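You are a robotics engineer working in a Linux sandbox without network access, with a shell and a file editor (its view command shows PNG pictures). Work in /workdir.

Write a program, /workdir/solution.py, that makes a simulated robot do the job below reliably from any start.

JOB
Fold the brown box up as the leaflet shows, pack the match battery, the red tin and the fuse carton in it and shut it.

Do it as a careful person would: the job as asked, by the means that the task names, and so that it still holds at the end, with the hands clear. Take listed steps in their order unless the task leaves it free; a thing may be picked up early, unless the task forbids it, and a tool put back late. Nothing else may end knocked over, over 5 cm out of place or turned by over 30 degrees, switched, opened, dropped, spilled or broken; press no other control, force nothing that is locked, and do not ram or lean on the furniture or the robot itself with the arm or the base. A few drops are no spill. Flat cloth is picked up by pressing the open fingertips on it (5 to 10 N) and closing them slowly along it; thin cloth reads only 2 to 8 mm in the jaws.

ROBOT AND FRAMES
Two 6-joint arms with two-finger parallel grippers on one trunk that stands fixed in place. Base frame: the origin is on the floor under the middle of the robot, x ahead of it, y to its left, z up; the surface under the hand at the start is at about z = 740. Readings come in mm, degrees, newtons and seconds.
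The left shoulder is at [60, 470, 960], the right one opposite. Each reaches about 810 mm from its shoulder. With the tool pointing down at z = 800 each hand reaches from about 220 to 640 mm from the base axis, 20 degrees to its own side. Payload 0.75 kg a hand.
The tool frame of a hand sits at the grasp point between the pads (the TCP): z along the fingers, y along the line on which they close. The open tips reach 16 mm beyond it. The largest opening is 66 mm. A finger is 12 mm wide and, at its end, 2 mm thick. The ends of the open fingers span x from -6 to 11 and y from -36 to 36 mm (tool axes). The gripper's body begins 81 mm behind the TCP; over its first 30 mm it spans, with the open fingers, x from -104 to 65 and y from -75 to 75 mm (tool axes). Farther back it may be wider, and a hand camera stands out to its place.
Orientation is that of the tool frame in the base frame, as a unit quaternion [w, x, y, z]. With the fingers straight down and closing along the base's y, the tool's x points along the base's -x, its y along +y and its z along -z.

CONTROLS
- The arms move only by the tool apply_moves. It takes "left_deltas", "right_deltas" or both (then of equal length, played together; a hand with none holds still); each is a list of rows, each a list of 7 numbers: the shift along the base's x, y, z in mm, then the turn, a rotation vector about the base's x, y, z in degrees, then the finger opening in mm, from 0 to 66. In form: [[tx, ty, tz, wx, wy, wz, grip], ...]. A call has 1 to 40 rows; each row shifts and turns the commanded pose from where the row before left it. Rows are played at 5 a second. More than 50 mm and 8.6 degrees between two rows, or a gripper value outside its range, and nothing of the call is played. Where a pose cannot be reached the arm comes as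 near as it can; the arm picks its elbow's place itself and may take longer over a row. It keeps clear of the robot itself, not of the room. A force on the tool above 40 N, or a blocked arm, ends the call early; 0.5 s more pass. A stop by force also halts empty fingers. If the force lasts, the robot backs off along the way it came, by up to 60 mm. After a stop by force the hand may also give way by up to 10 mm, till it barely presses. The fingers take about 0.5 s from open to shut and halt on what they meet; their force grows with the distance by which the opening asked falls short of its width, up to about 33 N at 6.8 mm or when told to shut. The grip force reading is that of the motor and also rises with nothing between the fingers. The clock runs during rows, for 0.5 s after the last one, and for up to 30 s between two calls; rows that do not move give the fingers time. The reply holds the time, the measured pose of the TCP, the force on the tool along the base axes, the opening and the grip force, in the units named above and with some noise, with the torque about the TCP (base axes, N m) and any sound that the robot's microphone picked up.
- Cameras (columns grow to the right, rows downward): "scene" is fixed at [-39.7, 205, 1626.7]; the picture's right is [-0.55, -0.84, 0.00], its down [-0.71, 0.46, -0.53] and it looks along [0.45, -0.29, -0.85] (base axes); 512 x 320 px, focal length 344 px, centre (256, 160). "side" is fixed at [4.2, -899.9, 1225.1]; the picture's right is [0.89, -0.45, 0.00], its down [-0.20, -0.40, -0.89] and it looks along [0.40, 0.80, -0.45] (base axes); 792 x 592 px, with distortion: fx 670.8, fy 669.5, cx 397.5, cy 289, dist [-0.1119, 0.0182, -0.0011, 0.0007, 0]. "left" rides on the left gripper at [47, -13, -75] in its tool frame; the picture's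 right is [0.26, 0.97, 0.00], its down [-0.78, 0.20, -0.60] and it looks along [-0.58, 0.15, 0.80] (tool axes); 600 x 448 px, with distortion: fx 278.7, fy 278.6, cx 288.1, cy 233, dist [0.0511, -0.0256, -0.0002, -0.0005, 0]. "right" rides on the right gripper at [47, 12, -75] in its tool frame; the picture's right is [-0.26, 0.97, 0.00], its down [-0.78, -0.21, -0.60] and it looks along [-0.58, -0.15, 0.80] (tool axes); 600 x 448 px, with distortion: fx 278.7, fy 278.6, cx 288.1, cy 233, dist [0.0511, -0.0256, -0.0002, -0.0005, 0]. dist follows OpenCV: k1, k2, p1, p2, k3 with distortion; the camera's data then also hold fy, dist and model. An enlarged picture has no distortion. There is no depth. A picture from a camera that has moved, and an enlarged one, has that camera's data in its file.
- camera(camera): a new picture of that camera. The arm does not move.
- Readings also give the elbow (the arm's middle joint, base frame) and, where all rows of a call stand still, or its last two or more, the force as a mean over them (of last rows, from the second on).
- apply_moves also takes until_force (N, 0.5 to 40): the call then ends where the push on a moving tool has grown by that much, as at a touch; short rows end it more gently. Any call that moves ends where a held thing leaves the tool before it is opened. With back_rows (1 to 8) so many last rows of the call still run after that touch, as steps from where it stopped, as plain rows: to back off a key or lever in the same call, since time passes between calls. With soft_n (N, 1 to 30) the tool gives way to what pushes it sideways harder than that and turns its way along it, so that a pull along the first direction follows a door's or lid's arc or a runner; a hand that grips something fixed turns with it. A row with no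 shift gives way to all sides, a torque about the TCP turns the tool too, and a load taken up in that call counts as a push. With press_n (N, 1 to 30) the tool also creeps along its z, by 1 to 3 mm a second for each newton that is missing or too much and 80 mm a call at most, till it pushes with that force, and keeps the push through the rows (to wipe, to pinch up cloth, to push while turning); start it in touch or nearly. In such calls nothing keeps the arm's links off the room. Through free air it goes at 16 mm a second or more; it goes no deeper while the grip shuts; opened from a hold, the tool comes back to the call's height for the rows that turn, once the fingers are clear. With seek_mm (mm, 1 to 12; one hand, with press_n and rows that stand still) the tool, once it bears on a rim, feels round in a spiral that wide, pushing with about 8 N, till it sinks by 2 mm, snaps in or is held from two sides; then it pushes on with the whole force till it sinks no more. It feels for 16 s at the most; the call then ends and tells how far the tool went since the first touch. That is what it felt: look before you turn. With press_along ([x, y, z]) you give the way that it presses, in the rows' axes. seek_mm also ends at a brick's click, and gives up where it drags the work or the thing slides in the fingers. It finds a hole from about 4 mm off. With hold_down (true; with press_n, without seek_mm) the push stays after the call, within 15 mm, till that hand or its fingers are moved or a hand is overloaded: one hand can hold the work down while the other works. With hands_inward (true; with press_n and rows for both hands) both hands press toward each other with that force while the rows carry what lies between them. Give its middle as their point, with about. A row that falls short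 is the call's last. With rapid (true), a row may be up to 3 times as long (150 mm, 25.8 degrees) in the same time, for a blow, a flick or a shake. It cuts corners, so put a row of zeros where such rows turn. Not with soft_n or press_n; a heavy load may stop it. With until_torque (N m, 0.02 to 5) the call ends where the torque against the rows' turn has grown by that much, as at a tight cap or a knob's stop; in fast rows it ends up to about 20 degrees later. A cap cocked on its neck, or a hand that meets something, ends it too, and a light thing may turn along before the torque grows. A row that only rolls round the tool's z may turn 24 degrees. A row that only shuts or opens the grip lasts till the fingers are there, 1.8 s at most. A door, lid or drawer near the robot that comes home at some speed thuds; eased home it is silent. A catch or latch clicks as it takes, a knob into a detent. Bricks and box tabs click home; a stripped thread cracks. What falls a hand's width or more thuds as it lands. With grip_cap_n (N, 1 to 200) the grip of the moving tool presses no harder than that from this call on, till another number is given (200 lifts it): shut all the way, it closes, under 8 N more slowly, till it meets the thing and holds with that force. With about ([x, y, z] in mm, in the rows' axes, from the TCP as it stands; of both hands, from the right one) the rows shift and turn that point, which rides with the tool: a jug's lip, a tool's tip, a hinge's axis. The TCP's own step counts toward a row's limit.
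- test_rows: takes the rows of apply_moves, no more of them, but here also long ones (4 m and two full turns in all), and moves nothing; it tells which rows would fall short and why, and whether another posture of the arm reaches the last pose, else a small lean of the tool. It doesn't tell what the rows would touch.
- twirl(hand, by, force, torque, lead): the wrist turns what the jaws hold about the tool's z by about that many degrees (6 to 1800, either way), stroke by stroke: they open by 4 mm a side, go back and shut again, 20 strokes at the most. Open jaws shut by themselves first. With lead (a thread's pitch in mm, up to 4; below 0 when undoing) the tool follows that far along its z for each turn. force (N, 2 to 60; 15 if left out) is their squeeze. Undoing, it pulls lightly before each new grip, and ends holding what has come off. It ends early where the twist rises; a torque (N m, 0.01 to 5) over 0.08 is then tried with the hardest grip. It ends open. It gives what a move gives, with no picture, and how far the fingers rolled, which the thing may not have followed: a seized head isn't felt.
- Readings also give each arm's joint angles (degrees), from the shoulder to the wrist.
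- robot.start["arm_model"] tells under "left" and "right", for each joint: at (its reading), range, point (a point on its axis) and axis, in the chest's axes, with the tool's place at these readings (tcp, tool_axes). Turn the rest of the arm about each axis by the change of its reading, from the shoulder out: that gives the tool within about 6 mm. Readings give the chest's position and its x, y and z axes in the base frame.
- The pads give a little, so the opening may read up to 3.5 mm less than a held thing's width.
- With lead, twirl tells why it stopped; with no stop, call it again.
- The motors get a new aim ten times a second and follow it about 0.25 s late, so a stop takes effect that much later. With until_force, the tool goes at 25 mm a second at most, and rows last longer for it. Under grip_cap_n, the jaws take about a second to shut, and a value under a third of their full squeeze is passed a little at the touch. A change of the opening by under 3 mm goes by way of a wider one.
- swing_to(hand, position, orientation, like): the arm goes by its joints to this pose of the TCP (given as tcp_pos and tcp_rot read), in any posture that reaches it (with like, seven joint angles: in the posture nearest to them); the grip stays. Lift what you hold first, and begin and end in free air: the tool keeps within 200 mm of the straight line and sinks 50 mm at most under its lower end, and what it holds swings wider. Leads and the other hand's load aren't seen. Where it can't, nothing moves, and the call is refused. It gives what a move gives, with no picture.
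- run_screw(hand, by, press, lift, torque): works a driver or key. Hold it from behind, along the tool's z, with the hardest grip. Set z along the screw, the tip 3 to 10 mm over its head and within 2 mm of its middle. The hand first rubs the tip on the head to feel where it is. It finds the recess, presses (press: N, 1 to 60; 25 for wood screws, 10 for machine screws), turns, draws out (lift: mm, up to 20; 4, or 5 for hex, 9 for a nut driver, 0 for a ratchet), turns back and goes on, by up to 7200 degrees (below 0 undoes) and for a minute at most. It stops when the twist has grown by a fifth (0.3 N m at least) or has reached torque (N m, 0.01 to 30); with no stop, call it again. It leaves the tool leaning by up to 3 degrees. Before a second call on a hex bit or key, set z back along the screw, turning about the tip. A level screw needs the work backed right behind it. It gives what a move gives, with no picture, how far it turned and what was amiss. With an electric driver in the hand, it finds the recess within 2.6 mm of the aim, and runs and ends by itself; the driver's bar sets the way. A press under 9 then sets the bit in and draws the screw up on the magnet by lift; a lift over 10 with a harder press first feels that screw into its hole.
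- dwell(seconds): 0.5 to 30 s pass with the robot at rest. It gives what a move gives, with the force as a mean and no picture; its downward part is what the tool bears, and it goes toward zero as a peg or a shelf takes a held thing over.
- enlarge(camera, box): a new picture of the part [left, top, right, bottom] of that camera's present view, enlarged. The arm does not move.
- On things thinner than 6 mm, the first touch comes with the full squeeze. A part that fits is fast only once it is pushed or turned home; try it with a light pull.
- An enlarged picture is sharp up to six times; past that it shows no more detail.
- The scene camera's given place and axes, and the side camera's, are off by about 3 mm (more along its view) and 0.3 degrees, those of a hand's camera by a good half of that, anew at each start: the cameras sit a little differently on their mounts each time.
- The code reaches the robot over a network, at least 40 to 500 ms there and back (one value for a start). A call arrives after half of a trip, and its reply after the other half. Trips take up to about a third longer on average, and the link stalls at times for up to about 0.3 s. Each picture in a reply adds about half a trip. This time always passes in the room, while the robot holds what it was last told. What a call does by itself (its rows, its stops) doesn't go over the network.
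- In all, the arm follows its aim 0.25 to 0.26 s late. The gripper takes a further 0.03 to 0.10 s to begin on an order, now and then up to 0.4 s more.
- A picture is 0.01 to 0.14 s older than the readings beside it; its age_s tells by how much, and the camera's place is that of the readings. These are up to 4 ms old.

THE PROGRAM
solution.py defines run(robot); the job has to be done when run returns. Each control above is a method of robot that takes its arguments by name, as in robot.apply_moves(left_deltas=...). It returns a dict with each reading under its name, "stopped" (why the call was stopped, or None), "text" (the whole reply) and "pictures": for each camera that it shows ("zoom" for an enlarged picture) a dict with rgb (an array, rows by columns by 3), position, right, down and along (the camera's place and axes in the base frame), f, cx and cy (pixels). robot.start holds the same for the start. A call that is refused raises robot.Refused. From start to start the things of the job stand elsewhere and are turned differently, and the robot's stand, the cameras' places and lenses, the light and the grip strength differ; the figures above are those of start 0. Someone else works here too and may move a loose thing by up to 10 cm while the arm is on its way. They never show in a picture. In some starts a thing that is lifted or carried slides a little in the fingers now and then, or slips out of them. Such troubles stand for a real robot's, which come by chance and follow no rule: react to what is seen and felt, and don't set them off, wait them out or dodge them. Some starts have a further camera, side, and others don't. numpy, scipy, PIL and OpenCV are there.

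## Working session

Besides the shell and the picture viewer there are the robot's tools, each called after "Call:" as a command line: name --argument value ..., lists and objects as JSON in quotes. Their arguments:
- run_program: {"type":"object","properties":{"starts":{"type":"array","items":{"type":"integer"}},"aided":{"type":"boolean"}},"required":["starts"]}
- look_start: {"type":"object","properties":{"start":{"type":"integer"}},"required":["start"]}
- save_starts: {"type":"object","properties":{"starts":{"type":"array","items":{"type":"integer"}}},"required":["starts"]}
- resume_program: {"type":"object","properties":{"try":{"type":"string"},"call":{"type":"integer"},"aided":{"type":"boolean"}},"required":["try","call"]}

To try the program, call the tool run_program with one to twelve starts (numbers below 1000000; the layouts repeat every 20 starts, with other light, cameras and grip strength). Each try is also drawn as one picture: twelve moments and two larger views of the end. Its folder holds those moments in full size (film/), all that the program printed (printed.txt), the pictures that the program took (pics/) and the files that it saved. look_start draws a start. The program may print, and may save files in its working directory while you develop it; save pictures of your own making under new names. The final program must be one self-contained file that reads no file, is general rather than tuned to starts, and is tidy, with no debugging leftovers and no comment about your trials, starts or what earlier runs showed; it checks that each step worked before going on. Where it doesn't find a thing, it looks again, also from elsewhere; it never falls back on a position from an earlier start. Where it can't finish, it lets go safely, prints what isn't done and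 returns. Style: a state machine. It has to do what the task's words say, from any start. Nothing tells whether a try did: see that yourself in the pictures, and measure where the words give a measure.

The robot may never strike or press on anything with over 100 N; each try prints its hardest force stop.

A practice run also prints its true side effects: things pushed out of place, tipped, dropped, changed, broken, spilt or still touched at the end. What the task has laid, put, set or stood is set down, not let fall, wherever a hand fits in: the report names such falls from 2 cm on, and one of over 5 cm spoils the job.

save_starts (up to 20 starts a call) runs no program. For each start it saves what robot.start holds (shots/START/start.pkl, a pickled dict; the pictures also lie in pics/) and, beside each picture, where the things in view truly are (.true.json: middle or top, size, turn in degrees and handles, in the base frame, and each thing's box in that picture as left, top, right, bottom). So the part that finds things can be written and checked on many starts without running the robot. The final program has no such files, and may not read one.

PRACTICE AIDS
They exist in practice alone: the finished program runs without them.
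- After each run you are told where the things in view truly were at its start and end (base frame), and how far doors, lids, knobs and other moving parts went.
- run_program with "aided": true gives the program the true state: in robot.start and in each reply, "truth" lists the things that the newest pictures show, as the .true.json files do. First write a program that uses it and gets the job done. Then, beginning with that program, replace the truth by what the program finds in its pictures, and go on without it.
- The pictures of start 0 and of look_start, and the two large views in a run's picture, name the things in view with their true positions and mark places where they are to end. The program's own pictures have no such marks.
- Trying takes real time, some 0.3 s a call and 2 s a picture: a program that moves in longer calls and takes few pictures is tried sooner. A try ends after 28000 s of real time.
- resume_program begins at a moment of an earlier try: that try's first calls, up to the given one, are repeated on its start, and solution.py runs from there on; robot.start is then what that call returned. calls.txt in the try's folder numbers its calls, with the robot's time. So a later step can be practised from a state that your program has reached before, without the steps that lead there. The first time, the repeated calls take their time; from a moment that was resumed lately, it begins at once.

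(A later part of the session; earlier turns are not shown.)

Call:
run_program --starts '[44,45,46,47,48,49,51,52]' --aided true

```text
start 44: the program ran to its end; ended at 1127 s after 660 calls; force stops 2, the hardest at 45 N; side effects: none; picture: runs/093_start44/film.png
truly, at the start (base frame, mm): brown box middle [363.0, -121.0, 741.0], turned 158.0 degrees; match battery middle [261.0, 126.0, 749.0], turned -57.0 degrees; brown box inside top [363.0, -122.0, 743.0], turned 158.0 degrees; red tin middle [470.0, 124.0, 751.0], turned 22.0 degrees; fuse carton middle [563.0, 92.0, 750.0], turned 99.0 degrees; brown box back wall middle [321.0, -225.0, 741.0], turned to -0.0 degrees (shut 90.0, open 0.0); brown box right side middle [246.0, -73.0, 741.0], turned to 0.0 degrees (shut 90.0, open 0.0); brown box right back ear middle [203.0, -176.0, 741.0], turned to 0.0 degrees (shut 90.0, open 0.0); brown box front wall middle [406.0, -17.0, 741.0], turned to -0.0 degrees (shut 90.0, open 0.0); brown box left side middle [481.0, -169.0, 741.0], turned to 0.0 degrees (shut 90.0, open 0.0); brown box left back ear middle [438.0, -272.0, 741.0], turned to 0.0 degrees (shut 90.0, open 0.0); brown box right front ear middle [288.0, 31.0, 741.0], turned to -0.0 degrees (shut 90.0, open 0.0); brown box wall top middle [417.0, 10.0, 741.0], turned to -0.0 degrees (shut 90.0, open 0.0); brown box lid middle [280.0, -324.0, 741.0], turned to 0.0 degrees (shut 90.0, open 0.0); brown box inner wall middle [428.0, 36.0, 741.0], turned to -0.0 degrees (shut 90.0, open 0.0); brown box right lid wing middle [171.0, -282.0, 741.0], turned to 0.0 degrees (shut 90.0, open 0.0)
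truly, at the end (base frame, mm): brown box middle [354.0, 60.0, 741.0], turned -172.0 degrees; match battery middle [361.0, 21.0, 752.0], turned -82.0 degrees; brown box inside top [354.0, 59.0, 743.0], turned -172.0 degrees; red tin middle [309.0, 79.0, 754.0], turned 21.0 degrees; fuse carton middle [391.0, 84.0, 753.0], turned -173.0 degrees; brown box wall top middle [343.0, 143.0, 793.0], turned to 81.8 degrees (shut 90.0, open 0.0); brown box front wall middle [342.0, 146.0, 767.0], turned to 89.5 degrees (shut 90.0, open 0.0); brown box inner wall middle [343.0, 139.0, 768.0], turned to 97.3 degrees (shut 90.0, open 0.0); brown box right front ear middle [271.0, 133.0, 767.0], turned to 89.6 degrees (shut 90.0, open 0.0); brown box lid flap middle [344.0, 136.0, 765.0], turned to 88.2 degrees (shut 90.0, open 0.0); brown box left front ear middle [414.0, 153.0, 767.0], turned to 89.6 degrees (shut 90.0, open 0.0); brown box lid middle [355.0, 56.0, 789.0], turned to 92.0 degrees (shut 90.0, open 0.0); brown box right lid wing middle [259.0, 45.0, 769.0], turned to 92.7 degrees (shut 90.0, open 0.0); brown box right side middle [253.0, 46.0, 767.0], turned to 89.5 degrees (shut 90.0, open 0.0); brown box left lid wing middle [450.0, 71.0, 769.0], turned to 91.3 degrees (shut 90.0, open 0.0); brown box left side middle [455.0, 74.0, 767.0], turned to 89.5 degrees (shut 90.0, open 0.0)
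truly, parts that move: brown box back wall turns from 90 (shut) to 0 (open) degrees: -0 at the start, -1.6 to 90.5 on the way, 90.3 at the end; brown box right side turns from 90 (shut) to 0 (open) degrees: 0 at the start, 0 to 144.6 on the way, 89.5 at the end; brown box right back ear turns from 90 (shut) to 0 (open) degrees: 0 at the start, -4.8 to 162.6 on the way, 89.8 at the end; brown box front wall turns from 90 (shut) to 0 (open) degrees: -0 at the start, -3.1 to 91.3 on the way, 89.5 at the end; brown box left side turns from 90 (shut) to 0 (open) degrees: 0 at the start, 0 to 142.6 on the way, 89.5 at the end; brown box left back ear turns from 90 (shut) to 0 (open) degrees: 0 at the start, -11.4 to 162 on the way, 89.8 at the end; brown box right front ear turns from 90 (shut) to 0 (open) degrees: -0 at the start, -15.9 to 160.2 on the way, 89.6 at the end; brown box wall top turns from 90 (shut) to 0 (open) degrees: -0 at the start, -1 to 84.1 on the way, 81.8 at the end
At 0 s: find the blank
At 62 s: make room for folding
At 123 s: make room for folding
Setback: the red tin was missed
At 143 s: make room for folding
At 160 s: make room for folding
At 182 s: make room for folding
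At 182 s: raise the far side wall
At 271 s: raise the near side wall
At 321 s: raise the near side wall
At 400 s: turn the four ears in
At 517 s: crease the inner wall
At 589 s: roll the front wall over and lock it
At 698 s: raise the far wing
At 776 s: raise the near wing
At 869 s: raise the flap
At 932 s: pack the battery, the tin and the carton
At 974 s: pack the battery, the tin and the carton
At 994 s: pack the battery, the tin and the carton
At 1016 s: pack the battery, the tin and the carton
At 1033 s: shut the lid
The box is folded, packed and shut.

start 45: the program ran to its end; ended at 1015 s after 631 calls; force stops 2, the hardest at 40 N; side effects: none; picture: runs/093_start45/film.png
truly, at the start (base frame, mm): brown box middle [286.0, -191.0, 741.0], turned -164.0 degrees; match battery middle [261.0, 189.0, 749.0], turned 19.0 degrees; brown box inside top [287.0, -193.0, 743.0], turned -164.0 degrees; red tin middle [385.0, 86.0, 751.0], turned -81.0 degrees; fuse carton middle [470.0, 131.0, 750.0], turned 71.0 degrees; brown box left front ear middle [377.0, -48.0, 741.0], turned to -0.0 degrees (shut 90.0, open 0.0); brown box inner wall middle [239.0, -28.0, 741.0], turned to -0.0 degrees (shut 90.0, open 0.0); brown box wall top middle [247.0, -56.0, 741.0], turned to -0.0 degrees (shut 90.0, open 0.0); brown box front wall middle [255.0, -83.0, 741.0], turned to -0.0 degrees (shut 90.0, open 0.0); brown box left side middle [409.0, -156.0, 741.0], turned to 0.0 degrees (shut 90.0, open 0.0); brown box back wall middle [318.0, -299.0, 741.0], turned to -0.0 degrees (shut 90.0, open 0.0); brown box left back ear middle [440.0, -263.0, 741.0], turned to 0.0 degrees (shut 90.0, open 0.0); brown box right side middle [164.0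, -227.0, 741.0], turned to 0.0 degrees (shut 90.0, open 0.0); brown box right back ear middle [196.0, -334.0, 741.0], turned to 0.0 degrees (shut 90.0, open 0.0); brown box lid middle [348.0, -402.0, 741.0], turned to 0.0 degrees (shut 90.0, open 0.0); brown box left lid wing middle [461.0, -372.0, 741.0], turned to 0.0 degrees (shut 90.0, open 0.0)
truly, at the end (base frame, mm): brown box middle [344.0, 65.0, 741.0], turned -172.0 degrees; match battery middle [349.0, 27.0, 752.0], turned 98.0 degrees; brown box inside top [344.0, 63.0, 743.0], turned -172.0 degrees; red tin middle [296.0, 80.0, 754.0], turned -81.0 degrees; brown box wall top middle [332.0, 147.0, 793.0], turned to 88.7 degrees (shut 90.0, open 0.0); brown box front wall middle [332.0, 151.0, 767.0], turned to 89.4 degrees (shut 90.0, open 0.0); brown box lid flap middle [333.0, 139.0, 775.0], turned to 88.1 degrees (shut 90.0, open 0.0); brown box inner wall middle [333.0, 143.0, 768.0], turned to 90.5 degrees (shut 90.0, open 0.0); brown box right front ear middle [260.0, 137.0, 767.0], turned to 89.6 degrees (shut 90.0, open 0.0); brown box left front ear middle [404.0, 157.0, 767.0], turned to 89.6 degrees (shut 90.0, open 0.0); brown box lid middle [345.0, 57.0, 794.0], turned to 91.4 degrees (shut 90.0, open 0.0); brown box right lid wing middle [249.0, 48.0, 774.0], turned to 92.1 degrees (shut 90.0, open 0.0); brown box right side middle [243.0, 50.0, 767.0], turned to 89.4 degrees (shut 90.0, open 0.0); brown box left lid wing middle [439.0, 74.0, 774.0], turned to 91.8 degrees (shut 90.0, open 0.0); brown box left side middle [444.0, 79.0, 767.0], turned to 89.4 degrees (shut 90.0, open 0.0); brown box right back ear middle [283.0, -28.0, 767.0], turned to 89.4 degrees (shut 90.0, open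 0.0)
truly, parts that move: brown box left front ear turns from 90 (shut) to 0 (open) degrees: -0 at the start, -14.8 to 161.4 on the way, 89.6 at the end; brown box inner wall turns from 90 (shut) to 0 (open) degrees: -0 at the start, -0.1 to 123.7 on the way, 90.5 at the end; brown box wall top turns from 90 (shut) to 0 (open) degrees: -0 at the start, -0.8 to 91.1 on the way, 88.7 at the end; brown box front wall turns from 90 (shut) to 0 (open) degrees: -0 at the start, -5.6 to 92.4 on the way, 89.4 at the end; brown box left side turns from 90 (shut) to 0 (open) degrees: 0 at the start, 0 to 144.2 on the way, 89.4 at the end; brown box back wall turns from 90 (shut) to 0 (open) degrees: -0 at the start, -1.5 to 90.5 on the way, 87.4 at the end; brown box left back ear turns from 90 (shut) to 0 (open) degrees: 0 at the start, -15 to 161.9 on the way, 89.4 at the end; brown box right side turns from 90 (shut) to 0 (open) degrees: 0 at the start, 0 to 144.2 on the way, 89.4 at the end
At 0 s: find the blank
At 49 s: make room for folding
At 96 s: make room for folding
At 115 s: make room for folding
At 136 s: make room for folding
At 136 s: raise the far side wall
At 212 s: raise the near side wall
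At 307 s: turn the four ears in
At 423 s: crease the inner wall
At 493 s: roll the front wall over and lock it
At 592 s: raise the far wing
At 668 s: raise the near wing
At 770 s: raise the flap
At 837 s: pack the battery, the tin and the carton
At 875 s: pack the battery, the tin and the carton
At 894 s: pack the battery, the tin and the carton
At 912 s: pack the battery, the tin and the carton
At 927 s: shut the lid
The box is folded, packed and shut.

start 46: the program ran to its end; ended at 1061 s after 640 calls; force stops 2, the hardest at 40 N; side effects: none; picture: runs/093_start46/film.png
truly, at the start (base frame, mm): brown box middle [337.0, -123.0, 741.0], turned 159.0 degrees; match battery middle [333.0, 186.0, 749.0], turned 7.0 degrees; brown box inside top [337.0, -125.0, 743.0], turned 159.0 degrees; red tin middle [429.0, 151.0, 751.0], turned -1.0 degrees; fuse carton middle [506.0, 171.0, 750.0], turned -179.0 degrees; brown box inner wall middle [397.0, 35.0, 741.0], turned to -0.0 degrees (shut 90.0, open 0.0); brown box wall top middle [387.0, 9.0, 741.0], turned to -0.0 degrees (shut 90.0, open 0.0); brown box right front ear middle [258.0, 27.0, 741.0], turned to -0.0 degrees (shut 90.0, open 0.0); brown box front wall middle [377.0, -18.0, 741.0], turned to -0.0 degrees (shut 90.0, open 0.0); brown box right side middle [218.0, -78.0, 741.0], turned to 0.0 degrees (shut 90.0, open 0.0); brown box right back ear middle [179.0, -183.0, 741.0], turned to 0.0 degrees (shut 90.0, open 0.0); brown box back wall middle [297.0, -228.0, 741.0], turned to -0.0 degrees (shut 90.0, open 0.0); brown box left front ear middle [496.0, -63.0, 741.0], turned to -0.0 degrees (shut 90.0, open 0.0); brown box left side middle [456.0, -168.0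, 741.0], turned to 0.0 degrees (shut 90.0, open 0.0); brown box right lid wing middle [149.0, -290.0, 741.0], turned to 0.0 degrees (shut 90.0, open 0.0); brown box lid middle [260.0, -328.0, 741.0], turned to -0.0 degrees (shut 90.0, open 0.0)
truly, at the end (base frame, mm): brown box middle [356.0, 64.0, 741.0], turned -172.0 degrees; match battery middle [359.0, 25.0, 752.0], turned 98.0 degrees; brown box inside top [356.0, 62.0, 743.0], turned -172.0 degrees; red tin middle [310.0, 80.0, 754.0], turned 1.0 degrees; fuse carton middle [393.0, 93.0, 753.0], turned -172.0 degrees; brown box wall top middle [344.0, 147.0, 793.0], turned to 86.0 degrees (shut 90.0, open 0.0); brown box front wall middle [343.0, 150.0, 767.0], turned to 89.4 degrees (shut 90.0, open 0.0); brown box inner wall middle [344.0, 143.0, 768.0], turned to 93.2 degrees (shut 90.0, open 0.0); brown box right front ear middle [272.0, 136.0, 767.0], turned to 89.6 degrees (shut 90.0, open 0.0); brown box lid flap middle [345.0, 139.0, 766.0], turned to 86.9 degrees (shut 90.0, open 0.0); brown box left front ear middle [416.0, 157.0, 767.0], turned to 89.6 degrees (shut 90.0, open 0.0); brown box lid middle [357.0, 58.0, 790.0], turned to 93.1 degrees (shut 90.0, open 0.0); brown box right side middle [255.0, 50.0, 767.0], turned to 89.5 degrees (shut 90.0, open 0.0); brown box right lid wing middle [261.0, 47.0, 770.0], turned to 93.2 degrees (shut 90.0, open 0.0); brown box left lid wing middle [452.0, 74.0, 770.0], turned to 91.8 degrees (shut 90.0, open 0.0); brown box left side middle [456.0, 79.0, 767.0], turned to 89.5 degrees (shut 90.0, open 0.0)
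truly, parts that move: brown box inner wall turns from 90 (shut) to 0 (open) degrees: -0 at the start, -0.1 to 124.2 on the way, 93.2 at the end; brown box wall top turns from 90 (shut) to 0 (open) degrees: -0 at the start, -0.7 to 88.3 on the way, 86 at the end; brown box right front ear turns from 90 (shut) to 0 (open) degrees: -0 at the start, -14.4 to 160.6 on the way, 89.6 at the end; brown box front wall turns from 90 (shut) to 0 (open) degrees: -0 at the start, -5.8 to 92.6 on the way, 89.4 at the end; brown box right side turns from 90 (shut) to 0 (open) degrees: 0 at the start, 0 to 144.2 on the way, 89.5 at the end; brown box right back ear turns from 90 (shut) to 0 (open) degrees: 0 at the start, -4.2 to 163.7 on the way, 90.3 at the end; brown box back wall turns from 90 (shut) to 0 (open) degrees: -0 at the start, -1.7 to 90.5 on the way, 88.7 at the end; brown box left front ear turns from 90 (shut) to 0 (open) degrees: -0 at the start, -15.4 to 163.9 on the way, 89.6 at the end
At 0 s: find the blank
At 57 s: make room for folding
At 112 s: make room for folding
At 129 s: make room for folding
At 150 s: make room for folding
At 150 s: raise the far side wall
At 178 s: raise the far side wall
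At 255 s: raise the near side wall
At 349 s: turn the four ears in
At 467 s: crease the inner wall
At 531 s: roll the front wall over and lock it
At 633 s: raise the far wing
At 713 s: raise the near wing
At 807 s: raise the flap
At 873 s: pack the battery, the tin and the carton
At 912 s: pack the battery, the tin and the carton
At 931 s: pack the battery, the tin and the carton
At 951 s: pack the battery, the tin and the carton
At 967 s: shut the lid
The box is folded, packed and shut.

start 47: the program ran to its end; ended at 932 s after 504 calls; force stops 6, the hardest at 41 N; side effects: none; picture: runs/093_start47/film.png
truly, at the start (base frame, mm): brown box middle [311.0, -202.0, 741.0], turned -174.0 degrees; match battery middle [366.0, 228.0, 749.0], turned 105.0 degrees; brown box inside top [311.0, -204.0, 743.0], turned -174.0 degrees; red tin middle [369.0, 91.0, 751.0], turned 26.0 degrees; fuse carton middle [461.0, 89.0, 750.0], turned -163.0 degrees; brown box left back ear middle [448.0, -301.0, 741.0], turned to 0.0 degrees (shut 90.0, open 0.0); brown box left lid wing middle [449.0, -412.0, 741.0], turned to 0.0 degrees (shut 90.0, open 0.0); brown box left side middle [437.0, -190.0, 741.0], turned to 0.0 degrees (shut 90.0, open 0.0); brown box back wall middle [322.0, -314.0, 741.0], turned to -0.0 degrees (shut 90.0, open 0.0); brown box lid middle [333.0, -420.0, 741.0], turned to 0.0 degrees (shut 90.0, open 0.0); brown box inner wall middle [294.0, -34.0, 741.0], turned to -0.0 degrees (shut 90.0, open 0.0); brown box wall top middle [297.0, -62.0, 741.0], turned to -0.0 degrees (shut 90.0, open 0.0); brown box front wall middle [300.0, -91.0, 741.0], turned to -0.0 degrees (shut 90.0, open 0.0); brown box lid flap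 middle [343.0, -522.0, 741.0], turned to 0.0 degrees (shut 90.0, open 0.0); leaflet middle [702.0, -125.0, 873.0], turned -81.0 degrees; brown box left front ear middle [426.0, -78.0, 741.0], turned to -0.0 degrees (shut 90.0, open 0.0)
truly, at the end (base frame, mm): brown box middle [378.0, -28.0, 741.0], turned 173.0 degrees; match battery middle [271.0, 268.0, 749.0], turned 90.0 degrees; brown box inside top [377.0, -30.0, 743.0], turned 173.0 degrees; red tin middle [535.0, 266.0, 751.0], turned 27.0 degrees; fuse carton middle [407.0, 273.0, 750.0], turned 180.0 degrees; brown box inner wall middle [391.0, 77.0, 809.0], turned to 69.5 degrees (shut 90.0, open 0.0); brown box wall top middle [393.0, 89.0, 786.0], turned to 1.5 degrees (shut 90.0, open 0.0); brown box right side middle [273.0, -14.0, 767.0], turned to 81.7 degrees (shut 90.0, open 0.0); brown box right front ear middle [313.0, 67.0, 771.0], turned to 83.9 degrees (shut 90.0, open 0.0); brown box right back ear middle [290.0, -104.0, 771.0], turned to 83.7 degrees (shut 90.0, open 0.0); brown box front wall middle [391.0, 73.0, 762.0], turned to 54.4 degrees (shut 90.0, open 0.0); brown box left front ear middle [468.0, 47.0, 774.0], turned to 84.8 degrees (shut 90.0, open 0.0); brown box left back ear middle [447.0, -124.0, 774.0], turned to 83.7 degrees (shut 90.0, open 0.0); brown box left side middle [485.0, -42.0, 766.0], turned to 74.0 degrees (shut 90.0, open 0.0); brown box back wall middle [363.0, -139.0, 741.0], turned to 0.0 degrees (shut 90.0, open 0.0); brown box lid middle [349.0, -245.0, 741.0], turned to -0.0 degrees (shut 90.0, open 0.0)
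truly, parts that move: brown box left back ear turns from 90 (shut) to 0 (open) degrees: 0 at the start, -3.3 to 162.7 on the way, 83.7 at the end; brown box left lid wing turns from 90 (shut) to 0 (open) degrees: 0 at the start, 0 to 0.3 on the way, 0.3 at the end; brown box left side turns from 90 (shut) to 0 (open) degrees: 0 at the start, 0 to 131.2 on the way, 74 at the end; brown box back wall turns from 90 (shut) to 0 (open) degrees: -0 at the start, -1.5 to 0.7 on the way, 0 at the end; brown box lid turns from 90 (shut) to 0 (open) degrees: 0 at the start, -0.5 to 0.2 on the way, -0 at the end; brown box inner wall turns from 90 (shut) to 0 (open) degrees: -0 at the start, -0 to 130.6 on the way, 69.5 at the end; brown box wall top turns from 90 (shut) to 0 (open) degrees: -0 at the start, -1 to 13.3 on the way, 1.5 at the end; brown box front wall turns from 90 (shut) to 0 (open) degrees: -0 at the start, -6.5 to 94.9 on the way, 54.4 at the end
At 0 s: find the blank
At 64 s: make room for folding
At 123 s: make room for folding
At 148 s: make room for folding
At 175 s: make room for folding
At 175 s: raise the far side wall
At 253 s: raise the far side wall
At 253 s: raise the near side wall
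At 353 s: turn the four ears in
At 488 s: crease the inner wall
At 557 s: roll the front wall over and lock it
At 653 s: roll the front wall over and lock it
At 747 s: roll the front wall over and lock it
At 838 s: roll the front wall over and lock it

start 48: the program ran to its end; ended at 1097 s after 704 calls; force stops 4, the hardest at 42 N; side effects: none; picture: runs/093_start48/film.png
truly, at the start (base frame, mm): brown box middle [348.0, -199.0, 741.0], turned 160.0 degrees; match battery middle [484.0, 245.0, 749.0], turned 120.0 degrees; brown box inside top [348.0, -201.0, 743.0], turned 160.0 degrees; red tin middle [374.0, 103.0, 751.0], turned 156.0 degrees; fuse carton middle [557.0, 69.0, 750.0], turned -101.0 degrees; brown box front wall middle [386.0, -93.0, 741.0], turned to -0.0 degrees (shut 90.0, open 0.0); brown box wall top middle [395.0, -66.0, 741.0], turned to -0.0 degrees (shut 90.0, open 0.0); brown box right side middle [228.0, -157.0, 741.0], turned to 0.0 degrees (shut 90.0, open 0.0); brown box right front ear middle [266.0, -51.0, 741.0], turned to -0.0 degrees (shut 90.0, open 0.0); brown box inner wall middle [405.0, -40.0, 741.0], turned to -0.0 degrees (shut 90.0, open 0.0); brown box back wall middle [311.0, -305.0, 741.0], turned to -0.0 degrees (shut 90.0, open 0.0); brown box left side middle [468.0, -242.0, 741.0], turned to 0.0 degrees (shut 90.0, open 0.0); brown box left front ear middle [506.0, -136.0, 741.0], turned to -0.0 degrees (shut 90.0, open 0.0); brown box right back ear middle [191.0, -262.0, 741.0], turned to 0.0 degrees (shut 90.0, open 0.0); brown box left back ear middle [431.0, -347.0, 741.0], turned to 0.0 degrees (shut 90.0, open 0.0); brown box lid middle [275.0, -406.0, 741.0],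 turned to 0.0 degrees (shut 90.0, open 0.0)
truly, at the end (base frame, mm): brown box middle [354.0, 62.0, 741.0], turned -173.0 degrees; match battery middle [357.0, 23.0, 752.0], turned 95.0 degrees; brown box inside top [354.0, 60.0, 743.0], turned -173.0 degrees; red tin middle [310.0, 77.0, 754.0], turned 158.0 degrees; fuse carton middle [390.0, 89.0, 753.0], turned -173.0 degrees; brown box wall top middle [344.0, 145.0, 793.0], turned to 87.6 degrees (shut 90.0, open 0.0); brown box front wall middle [343.0, 148.0, 767.0], turned to 89.4 degrees (shut 90.0, open 0.0); brown box lid flap middle [345.0, 136.0, 775.0], turned to 88.3 degrees (shut 90.0, open 0.0); brown box right front ear middle [272.0, 136.0, 767.0], turned to 89.6 degrees (shut 90.0, open 0.0); brown box inner wall middle [344.0, 141.0, 768.0], turned to 91.6 degrees (shut 90.0, open 0.0); brown box left front ear middle [416.0, 153.0, 767.0], turned to 89.6 degrees (shut 90.0, open 0.0); brown box lid middle [354.0, 55.0, 794.0], turned to 91.2 degrees (shut 90.0, open 0.0); brown box right lid wing middle [259.0, 47.0, 775.0], turned to 93.2 degrees (shut 90.0, open 0.0); brown box right side middle [253.0, 50.0, 767.0], turned to 89.5 degrees (shut 90.0, open 0.0); brown box left lid wing middle [449.0, 70.0, 775.0], turned to 93.4 degrees (shut 90.0, open 0.0); brown box left side middle [455.0, 74.0, 767.0], turned to 89.5 degrees (shut 90.0, open 0.0)
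truly, parts that move: brown box front wall turns from 90 (shut) to 0 (open) degrees: -0 at the start, -4.3 to 93.1 on the way, 89.4 at the end; brown box wall top turns from 90 (shut) to 0 (open) degrees: -0 at the start, -1.3 to 89.9 on the way, 87.6 at the end; brown box right side turns from 90 (shut) to 0 (open) degrees: 0 at the start, 0 to 144.8 on the way, 89.5 at the end; brown box right front ear turns from 90 (shut) to 0 (open) degrees: -0 at the start, -15.3 to 160.5 on the way, 89.6 at the end; brown box inner wall turns from 90 (shut) to 0 (open) degrees: -0 at the start, -0 to 125 on the way, 91.6 at the end; brown box back wall turns from 90 (shut) to 0 (open) degrees: -0 at the start, -1.4 to 90.5 on the way, 87.4 at the end; brown box left side turns from 90 (shut) to 0 (open) degrees: 0 at the start, 0 to 144.6 on the way, 89.5 at the end; brown box left front ear turns from 90 (shut) to 0 (open) degrees: -0 at the start, -14.8 to 162.2 on the way, 89.6 at the end
At 0 s: find the blank
At 53 s: make room for folding
At 97 s: make room for folding
At 114 s: make room for folding
At 127 s: make room for folding
At 146 s: make room for folding
At 146 s: raise the far side wall
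At 178 s: raise the far side wall
At 250 s: raise the near side wall
At 340 s: turn the four ears in
At 450 s: crease the inner wall
At 524 s: roll the front wall over and lock it
At 600 s: roll the front wall over and lock it
At 682 s: raise the far wing
At 758 s: raise the near wing
At 854 s: raise the flap
At 925 s: pack the battery, the tin and the carton
At 966 s: pack the battery, the tin and the carton
At 983 s: pack the battery, the tin and the carton
At 1000 s: pack the battery, the tin and the carton
At 1015 s: shut the lid
The box is folded, packed and shut.

start 49: the program ran to its end; ended at 1114 s after 680 calls; force stops 1, the hardest at 40 N; side effects: none; picture: runs/093_start49/film.png
truly, at the start (base frame, mm): brown box middle [422.0, -148.0, 741.0], turned 149.0 degrees; match battery middle [602.0, 150.0, 749.0], turned 8.0 degrees; brown box inside top [421.0, -149.0, 743.0], turned 149.0 degrees; red tin middle [600.0, 40.0, 751.0], turned 56.0 degrees; fuse carton middle [468.0, 115.0, 750.0], turned -58.0 degrees; brown box right front ear middle [371.0, 14.0, 741.0], turned to -0.0 degrees (shut 90.0, open 0.0); brown box right side middle [313.0, -83.0, 741.0], turned to 0.0 degrees (shut 90.0, open 0.0); brown box right back ear middle [256.0, -179.0, 741.0], turned to 0.0 degrees (shut 90.0, open 0.0); brown box back wall middle [364.0, -244.0, 741.0], turned to -0.0 degrees (shut 90.0, open 0.0); brown box inner wall middle [509.0, -3.0, 741.0], turned to -0.0 degrees (shut 90.0, open 0.0); brown box wall top middle [495.0, -27.0, 741.0], turned to -0.0 degrees (shut 90.0, open 0.0); brown box front wall middle [480.0, -52.0, 741.0], turned to -0.0 degrees (shut 90.0, open 0.0); brown box right lid wing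 middle [208.0, -279.0, 741.0], turned to 0.0 degrees (shut 90.0, open 0.0); brown box lid middle [309.0, -336.0, 741.0], turned to 0.0 degrees (shut 90.0, open 0.0); brown box left side middle [531.0, -213.0, 741.0], turned to 0.0 degrees (shut 90.0, open 0.0); brown box left back ear middle [474.0, -309.0, 741.0], turned to 0.0 degrees (shut 90.0, open 0.0)
truly, at the end (base frame, mm): brown box middle [354.0, 65.0, 741.0], turned -171.0 degrees; match battery middle [361.0, 29.0, 752.0], turned 100.0 degrees; brown box inside top [354.0, 64.0, 743.0], turned -171.0 degrees; red tin middle [312.0, 81.0, 754.0], turned 57.0 degrees; fuse carton middle [389.0, 98.0, 753.0], turned 12.0 degrees; brown box wall top middle [340.0, 148.0, 793.0], turned to 87.7 degrees (shut 90.0, open 0.0); brown box front wall middle [340.0, 151.0, 767.0], turned to 89.4 degrees (shut 90.0, open 0.0); brown box lid flap middle [342.0, 140.0, 774.0], turned to 87.9 degrees (shut 90.0, open 0.0); brown box inner wall middle [341.0, 144.0, 768.0], turned to 91.5 degrees (shut 90.0, open 0.0); brown box right front ear middle [269.0, 136.0, 767.0], turned to 89.6 degrees (shut 90.0, open 0.0); brown box left front ear middle [412.0, 160.0, 767.0], turned to 89.6 degrees (shut 90.0, open 0.0); brown box lid middle [355.0, 58.0, 794.0], turned to 91.7 degrees (shut 90.0, open 0.0); brown box right lid wing middle [260.0, 46.0, 774.0], turned to 92.3 degrees (shut 90.0, open 0.0); brown box right side middle [254.0, 49.0, 767.0], turned to 89.4 degrees (shut 90.0, open 0.0); brown box left lid wing middle [450.0, 78.0, 774.0], turned to 90.9 degrees (shut 90.0, open 0.0); brown box left side middle [454.0, 82.0, 767.0], turned to 89.4 degrees (shut 90.0, open 0.0)
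truly, parts that move: brown box right front ear turns from 90 (shut) to 0 (open) degrees: -0 at the start, -17.1 to 158 on the way, 89.6 at the end; brown box right side turns from 90 (shut) to 0 (open) degrees: 0 at the start, 0 to 145.3 on the way, 89.4 at the end; brown box right back ear turns from 90 (shut) to 0 (open) degrees: 0 at the start, -17.2 to 161.1 on the way, 89.4 at the end; brown box back wall turns from 90 (shut) to 0 (open) degrees: -0 at the start, -1.5 to 90.5 on the way, 87.5 at the end; brown box inner wall turns from 90 (shut) to 0 (open) degrees: -0 at the start, -0 to 121.3 on the way, 91.5 at the end; brown box wall top turns from 90 (shut) to 0 (open) degrees: -0 at the start, -1 to 89.9 on the way, 87.7 at the end; brown box front wall turns from 90 (shut) to 0 (open) degrees: -0 at the start, -4.6 to 90.9 on the way, 89.4 at the end; brown box right lid wing turns from 90 (shut) to 0 (open) degrees: 0 at the start, 0 to 172 on the way, 92.3 at the end
At 0 s: find the blank
At 52 s: make room for folding
At 109 s: make room for folding
At 127 s: make room for folding
At 144 s: make room for folding
At 164 s: make room for folding
At 182 s: make room for folding
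At 203 s: make room for folding
At 203 s: raise the far side wall
At 285 s: raise the near side wall
At 377 s: turn the four ears in
At 493 s: crease the inner wall
At 568 s: roll the front wall over and lock it
At 676 s: raise the far wing
At 756 s: raise the near wing
At 853 s: raise the flap
At 912 s: pack the battery, the tin and the carton
At 940 s: pack the battery, the tin and the carton
At 959 s: pack the battery, the tin and the carton
At 979 s: pack the battery, the tin and the carton
At 996 s: shut the lid
The box is folded, packed and shut.

start 51: the program ran to its end; ended at 1034 s after 673 calls; force stops 4, the hardest at 46 N; side effects: none; picture: runs/093_start51/film.png
truly, at the start (base frame, mm): brown box middle [363.0, -181.0, 741.0], turned -177.0 degrees; match battery middle [284.0, 152.0, 749.0], turned 46.0 degrees; brown box inside top [363.0, -182.0, 743.0], turned -177.0 degrees; red tin middle [423.0, 96.0, 751.0], turned 8.0 degrees; fuse carton middle [409.0, 206.0, 750.0], turned 145.0 degrees; brown box front wall middle [358.0, -68.0, 741.0], turned to -0.0 degrees (shut 90.0, open 0.0); brown box wall top middle [357.0, -40.0, 741.0], turned to -0.0 degrees (shut 90.0, open 0.0); brown box inner wall middle [355.0, -11.0, 741.0], turned to -0.0 degrees (shut 90.0, open 0.0); brown box right front ear middle [231.0, -74.0, 741.0], turned to -0.0 degrees (shut 90.0, open 0.0); brown box right side middle [236.0, -187.0, 741.0], turned to 0.0 degrees (shut 90.0, open 0.0); brown box left front ear middle [485.0, -62.0, 741.0], turned to -0.0 degrees (shut 90.0, open 0.0); brown box left side middle [490.0, -175.0, 741.0], turned to 0.0 degrees (shut 90.0, open 0.0); brown box back wall middle [369.0, -293.0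, 741.0], turned to -0.0 degrees (shut 90.0, open 0.0); brown box right back ear middle [242.0, -298.0, 741.0], turned to 0.0 degrees (shut 90.0, open 0.0); brown box left back ear middle [496.0, -286.0, 741.0], turned to 0.0 degrees (shut 90.0, open 0.0); leaflet middle [676.0, -101.0, 873.0], turned -98.0 degrees
truly, at the end (base frame, mm): brown box middle [354.0, 58.0, 741.0], turned -174.0 degrees; match battery middle [360.0, 20.0, 752.0], turned 95.0 degrees; brown box inside top [354.0, 56.0, 743.0], turned -174.0 degrees; red tin middle [314.0, 73.0, 754.0], turned 7.0 degrees; fuse carton middle [390.0, 84.0, 753.0], turned -176.0 degrees; brown box wall top middle [345.0, 141.0, 793.0], turned to 85.4 degrees (shut 90.0, open 0.0); brown box front wall middle [345.0, 144.0, 767.0], turned to 89.4 degrees (shut 90.0, open 0.0); brown box right front ear middle [273.0, 133.0, 767.0], turned to 89.6 degrees (shut 90.0, open 0.0); brown box inner wall middle [346.0, 137.0, 768.0], turned to 93.7 degrees (shut 90.0, open 0.0); brown box lid flap middle [346.0, 133.0, 772.0], turned to 87.4 degrees (shut 90.0, open 0.0); brown box left front ear middle [417.0, 148.0, 767.0], turned to 89.6 degrees (shut 90.0, open 0.0); brown box lid middle [355.0, 51.0, 793.0], turned to 92.3 degrees (shut 90.0, open 0.0); brown box right lid wing middle [259.0, 44.0, 773.0], turned to 94.4 degrees (shut 90.0, open 0.0); brown box right side middle [253.0, 48.0, 767.0], turned to 89.3 degrees (shut 90.0, open 0.0); brown box left lid wing middle [450.0, 64.0, 773.0], turned to 91.8 degrees (shut 90.0, open 0.0); brown box left side middle [455.0, 68.0, 767.0], turned to 89.8 degrees (shut 90.0, open 0.0)
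truly, parts that move: brown box front wall turns from 90 (shut) to 0 (open) degrees: -0 at the start, -5.5 to 91.4 on the way, 89.4 at the end; brown box wall top turns from 90 (shut) to 0 (open) degrees: -0 at the start, -0.8 to 87.7 on the way, 85.4 at the end; brown box inner wall turns from 90 (shut) to 0 (open) degrees: -0 at the start, -0 to 123 on the way, 93.7 at the end; brown box right front ear turns from 90 (shut) to 0 (open) degrees: -0 at the start, -17 to 160 on the way, 89.6 at the end; brown box right side turns from 90 (shut) to 0 (open) degrees: 0 at the start, 0 to 145.3 on the way, 89.3 at the end; brown box left front ear turns from 90 (shut) to 0 (open) degrees: -0 at the start, -11.7 to 161 on the way, 89.6 at the end; brown box left side turns from 90 (shut) to 0 (open) degrees: 0 at the start, 0 to 142.5 on the way, 89.8 at the end; brown box back wall turns from 90 (shut) to 0 (open) degrees: -0 at the start, -1.5 to 90.6 on the way, 87.5 at the end
At 0 s: find the blank
At 50 s: make room for folding
At 95 s: make room for folding
At 111 s: make room for folding
At 132 s: make room for folding
At 132 s: raise the far side wall
At 201 s: raise the near side wall
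At 282 s: turn the four ears in
At 393 s: crease the inner wall
At 460 s: roll the front wall over and lock it
At 558 s: raise the far wing
At 633 s: raise the near wing
At 681 s: raise the near wing
At 749 s: raise the near wing
At 792 s: raise the flap
At 859 s: pack the battery, the tin and the carton
At 895 s: pack the battery, the tin and the carton
At 913 s: pack the battery, the tin and the carton
At 935 s: pack the battery, the tin and the carton
At 950 s: shut the lid
The box is folded, packed and shut.

start 52: the program ran to its end; ended at 1078 s after 641 calls; force stops 3, the hardest at 42 N; side effects: none; picture: runs/093_start52/film.png
truly, at the start (base frame, mm): brown box middle [329.0, -128.0, 741.0], turned 164.0 degrees; match battery middle [487.0, 190.0, 749.0], turned 143.0 degrees; brown box inside top [328.0, -130.0, 743.0], turned 164.0 degrees; red tin middle [362.0, 131.0, 751.0], turned 22.0 degrees; fuse carton middle [583.0, 68.0, 750.0], turned -135.0 degrees; brown box left back ear middle [421.0, -270.0, 741.0], turned to 0.0 degrees (shut 90.0, open 0.0); brown box left side middle [451.0, -163.0, 741.0], turned to 0.0 degrees (shut 90.0, open 0.0); brown box back wall middle [298.0, -237.0, 741.0], turned to -0.0 degrees (shut 90.0, open 0.0); brown box left lid wing middle [381.0, -374.0, 741.0], turned to 0.0 degrees (shut 90.0, open 0.0); brown box left front ear middle [481.0, -54.0, 741.0], turned to -0.0 degrees (shut 90.0, open 0.0); brown box lid middle [270.0, -340.0, 741.0], turned to 0.0 degrees (shut 90.0, open 0.0); leaflet middle [672.0, -247.0, 873.0], turned -83.0 degrees; brown box front wall middle [359.0, -20.0, 741.0], turned to -0.0 degrees (shut 90.0, open 0.0); brown box inner wall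 middle [374.0, 35.0, 741.0], turned to -0.0 degrees (shut 90.0, open 0.0); brown box right back ear middle [176.0, -202.0, 741.0], turned to 0.0 degrees (shut 90.0, open 0.0); brown box wall top middle [366.0, 8.0, 741.0], turned to -0.0 degrees (shut 90.0, open 0.0)
truly, at the end (base frame, mm): brown box middle [386.0, 63.0, 741.0], turned -171.0 degrees; match battery middle [388.0, 23.0, 752.0], turned 101.0 degrees; brown box inside top [386.0, 62.0, 743.0], turned -171.0 degrees; red tin middle [343.0, 75.0, 754.0], turned 24.0 degrees; fuse carton middle [423.0, 92.0, 753.0], turned -170.0 degrees; brown box wall top middle [372.0, 146.0, 792.0], turned to 91.4 degrees (shut 90.0, open 0.0); brown box front wall middle [371.0, 149.0, 767.0], turned to 89.4 degrees (shut 90.0, open 0.0); brown box lid flap middle [373.0, 138.0, 773.0], turned to 87.6 degrees (shut 90.0, open 0.0); brown box inner wall middle [373.0, 142.0, 767.0], turned to 87.8 degrees (shut 90.0, open 0.0); brown box left front ear middle [443.0, 157.0, 766.0], turned to 89.6 degrees (shut 90.0, open 0.0); brown box lid middle [387.0, 56.0, 793.0], turned to 92.0 degrees (shut 90.0, open 0.0); brown box right lid wing middle [291.0, 44.0, 773.0], turned to 93.2 degrees (shut 90.0, open 0.0); brown box right side middle [285.0, 47.0, 767.0], turned to 89.5 degrees (shut 90.0, open 0.0); brown box left lid wing middle [481.0, 75.0, 773.0], turned to 93.8 degrees (shut 90.0, open 0.0); brown box left side middle [485.0, 80.0, 767.0], turned to 91.3 degrees (shut 90.0, open 0.0); brown box right back ear middle [327.0, -31.0, 767.0], turned to 89.4 degrees (shut 90.0, open 0.0)
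truly, parts that move: brown box left back ear turns from 90 (shut) to 0 (open) degrees: 0 at the start, -13.3 to 160.8 on the way, 89.5 at the end; brown box left side turns from 90 (shut) to 0 (open) degrees: 0 at the start, 0 to 143.6 on the way, 91.3 at the end; brown box back wall turns from 90 (shut) to 0 (open) degrees: -0 at the start, -1.9 to 90.4 on the way, 87.5 at the end; brown box left lid wing turns from 90 (shut) to 0 (open) degrees: 0 at the start, 0 to 172 on the way, 93.8 at the end; brown box left front ear turns from 90 (shut) to 0 (open) degrees: -0 at the start, -13.2 to 164 on the way, 89.6 at the end; brown box lid turns from 90 (shut) to 0 (open) degrees: 0 at the start, -0.6 to 92.3 on the way, 92 at the end; brown box front wall turns from 90 (shut) to 0 (open) degrees: -0 at the start, -3.2 to 92.7 on the way, 89.4 at the end; brown box inner wall turns from 90 (shut) to 0 (open) degrees: -0 at the start, -0.1 to 125.3 on the way, 87.8 at the end
At 0 s: find the blank
At 56 s: make room for folding
At 108 s: make room for folding
At 130 s: make room for folding
At 146 s: make room for folding
At 165 s: make room for folding
At 165 s: raise the far side wall
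At 247 s: raise the near side wall
At 351 s: turn the four ears in
At 466 s: crease the inner wall
At 539 s: roll the front wall over and lock it
At 641 s: raise the far wing
At 718 s: raise the near wing
At 816 s: raise the flap
At 886 s: pack the battery, the tin and the carton
At 930 s: pack the battery, the tin and the carton
At 949 s: pack the battery, the tin and the carton
At 967 s: pack the battery, the tin and the carton
At 984 s: shut the lid
The box is folded, packed and shut.
```

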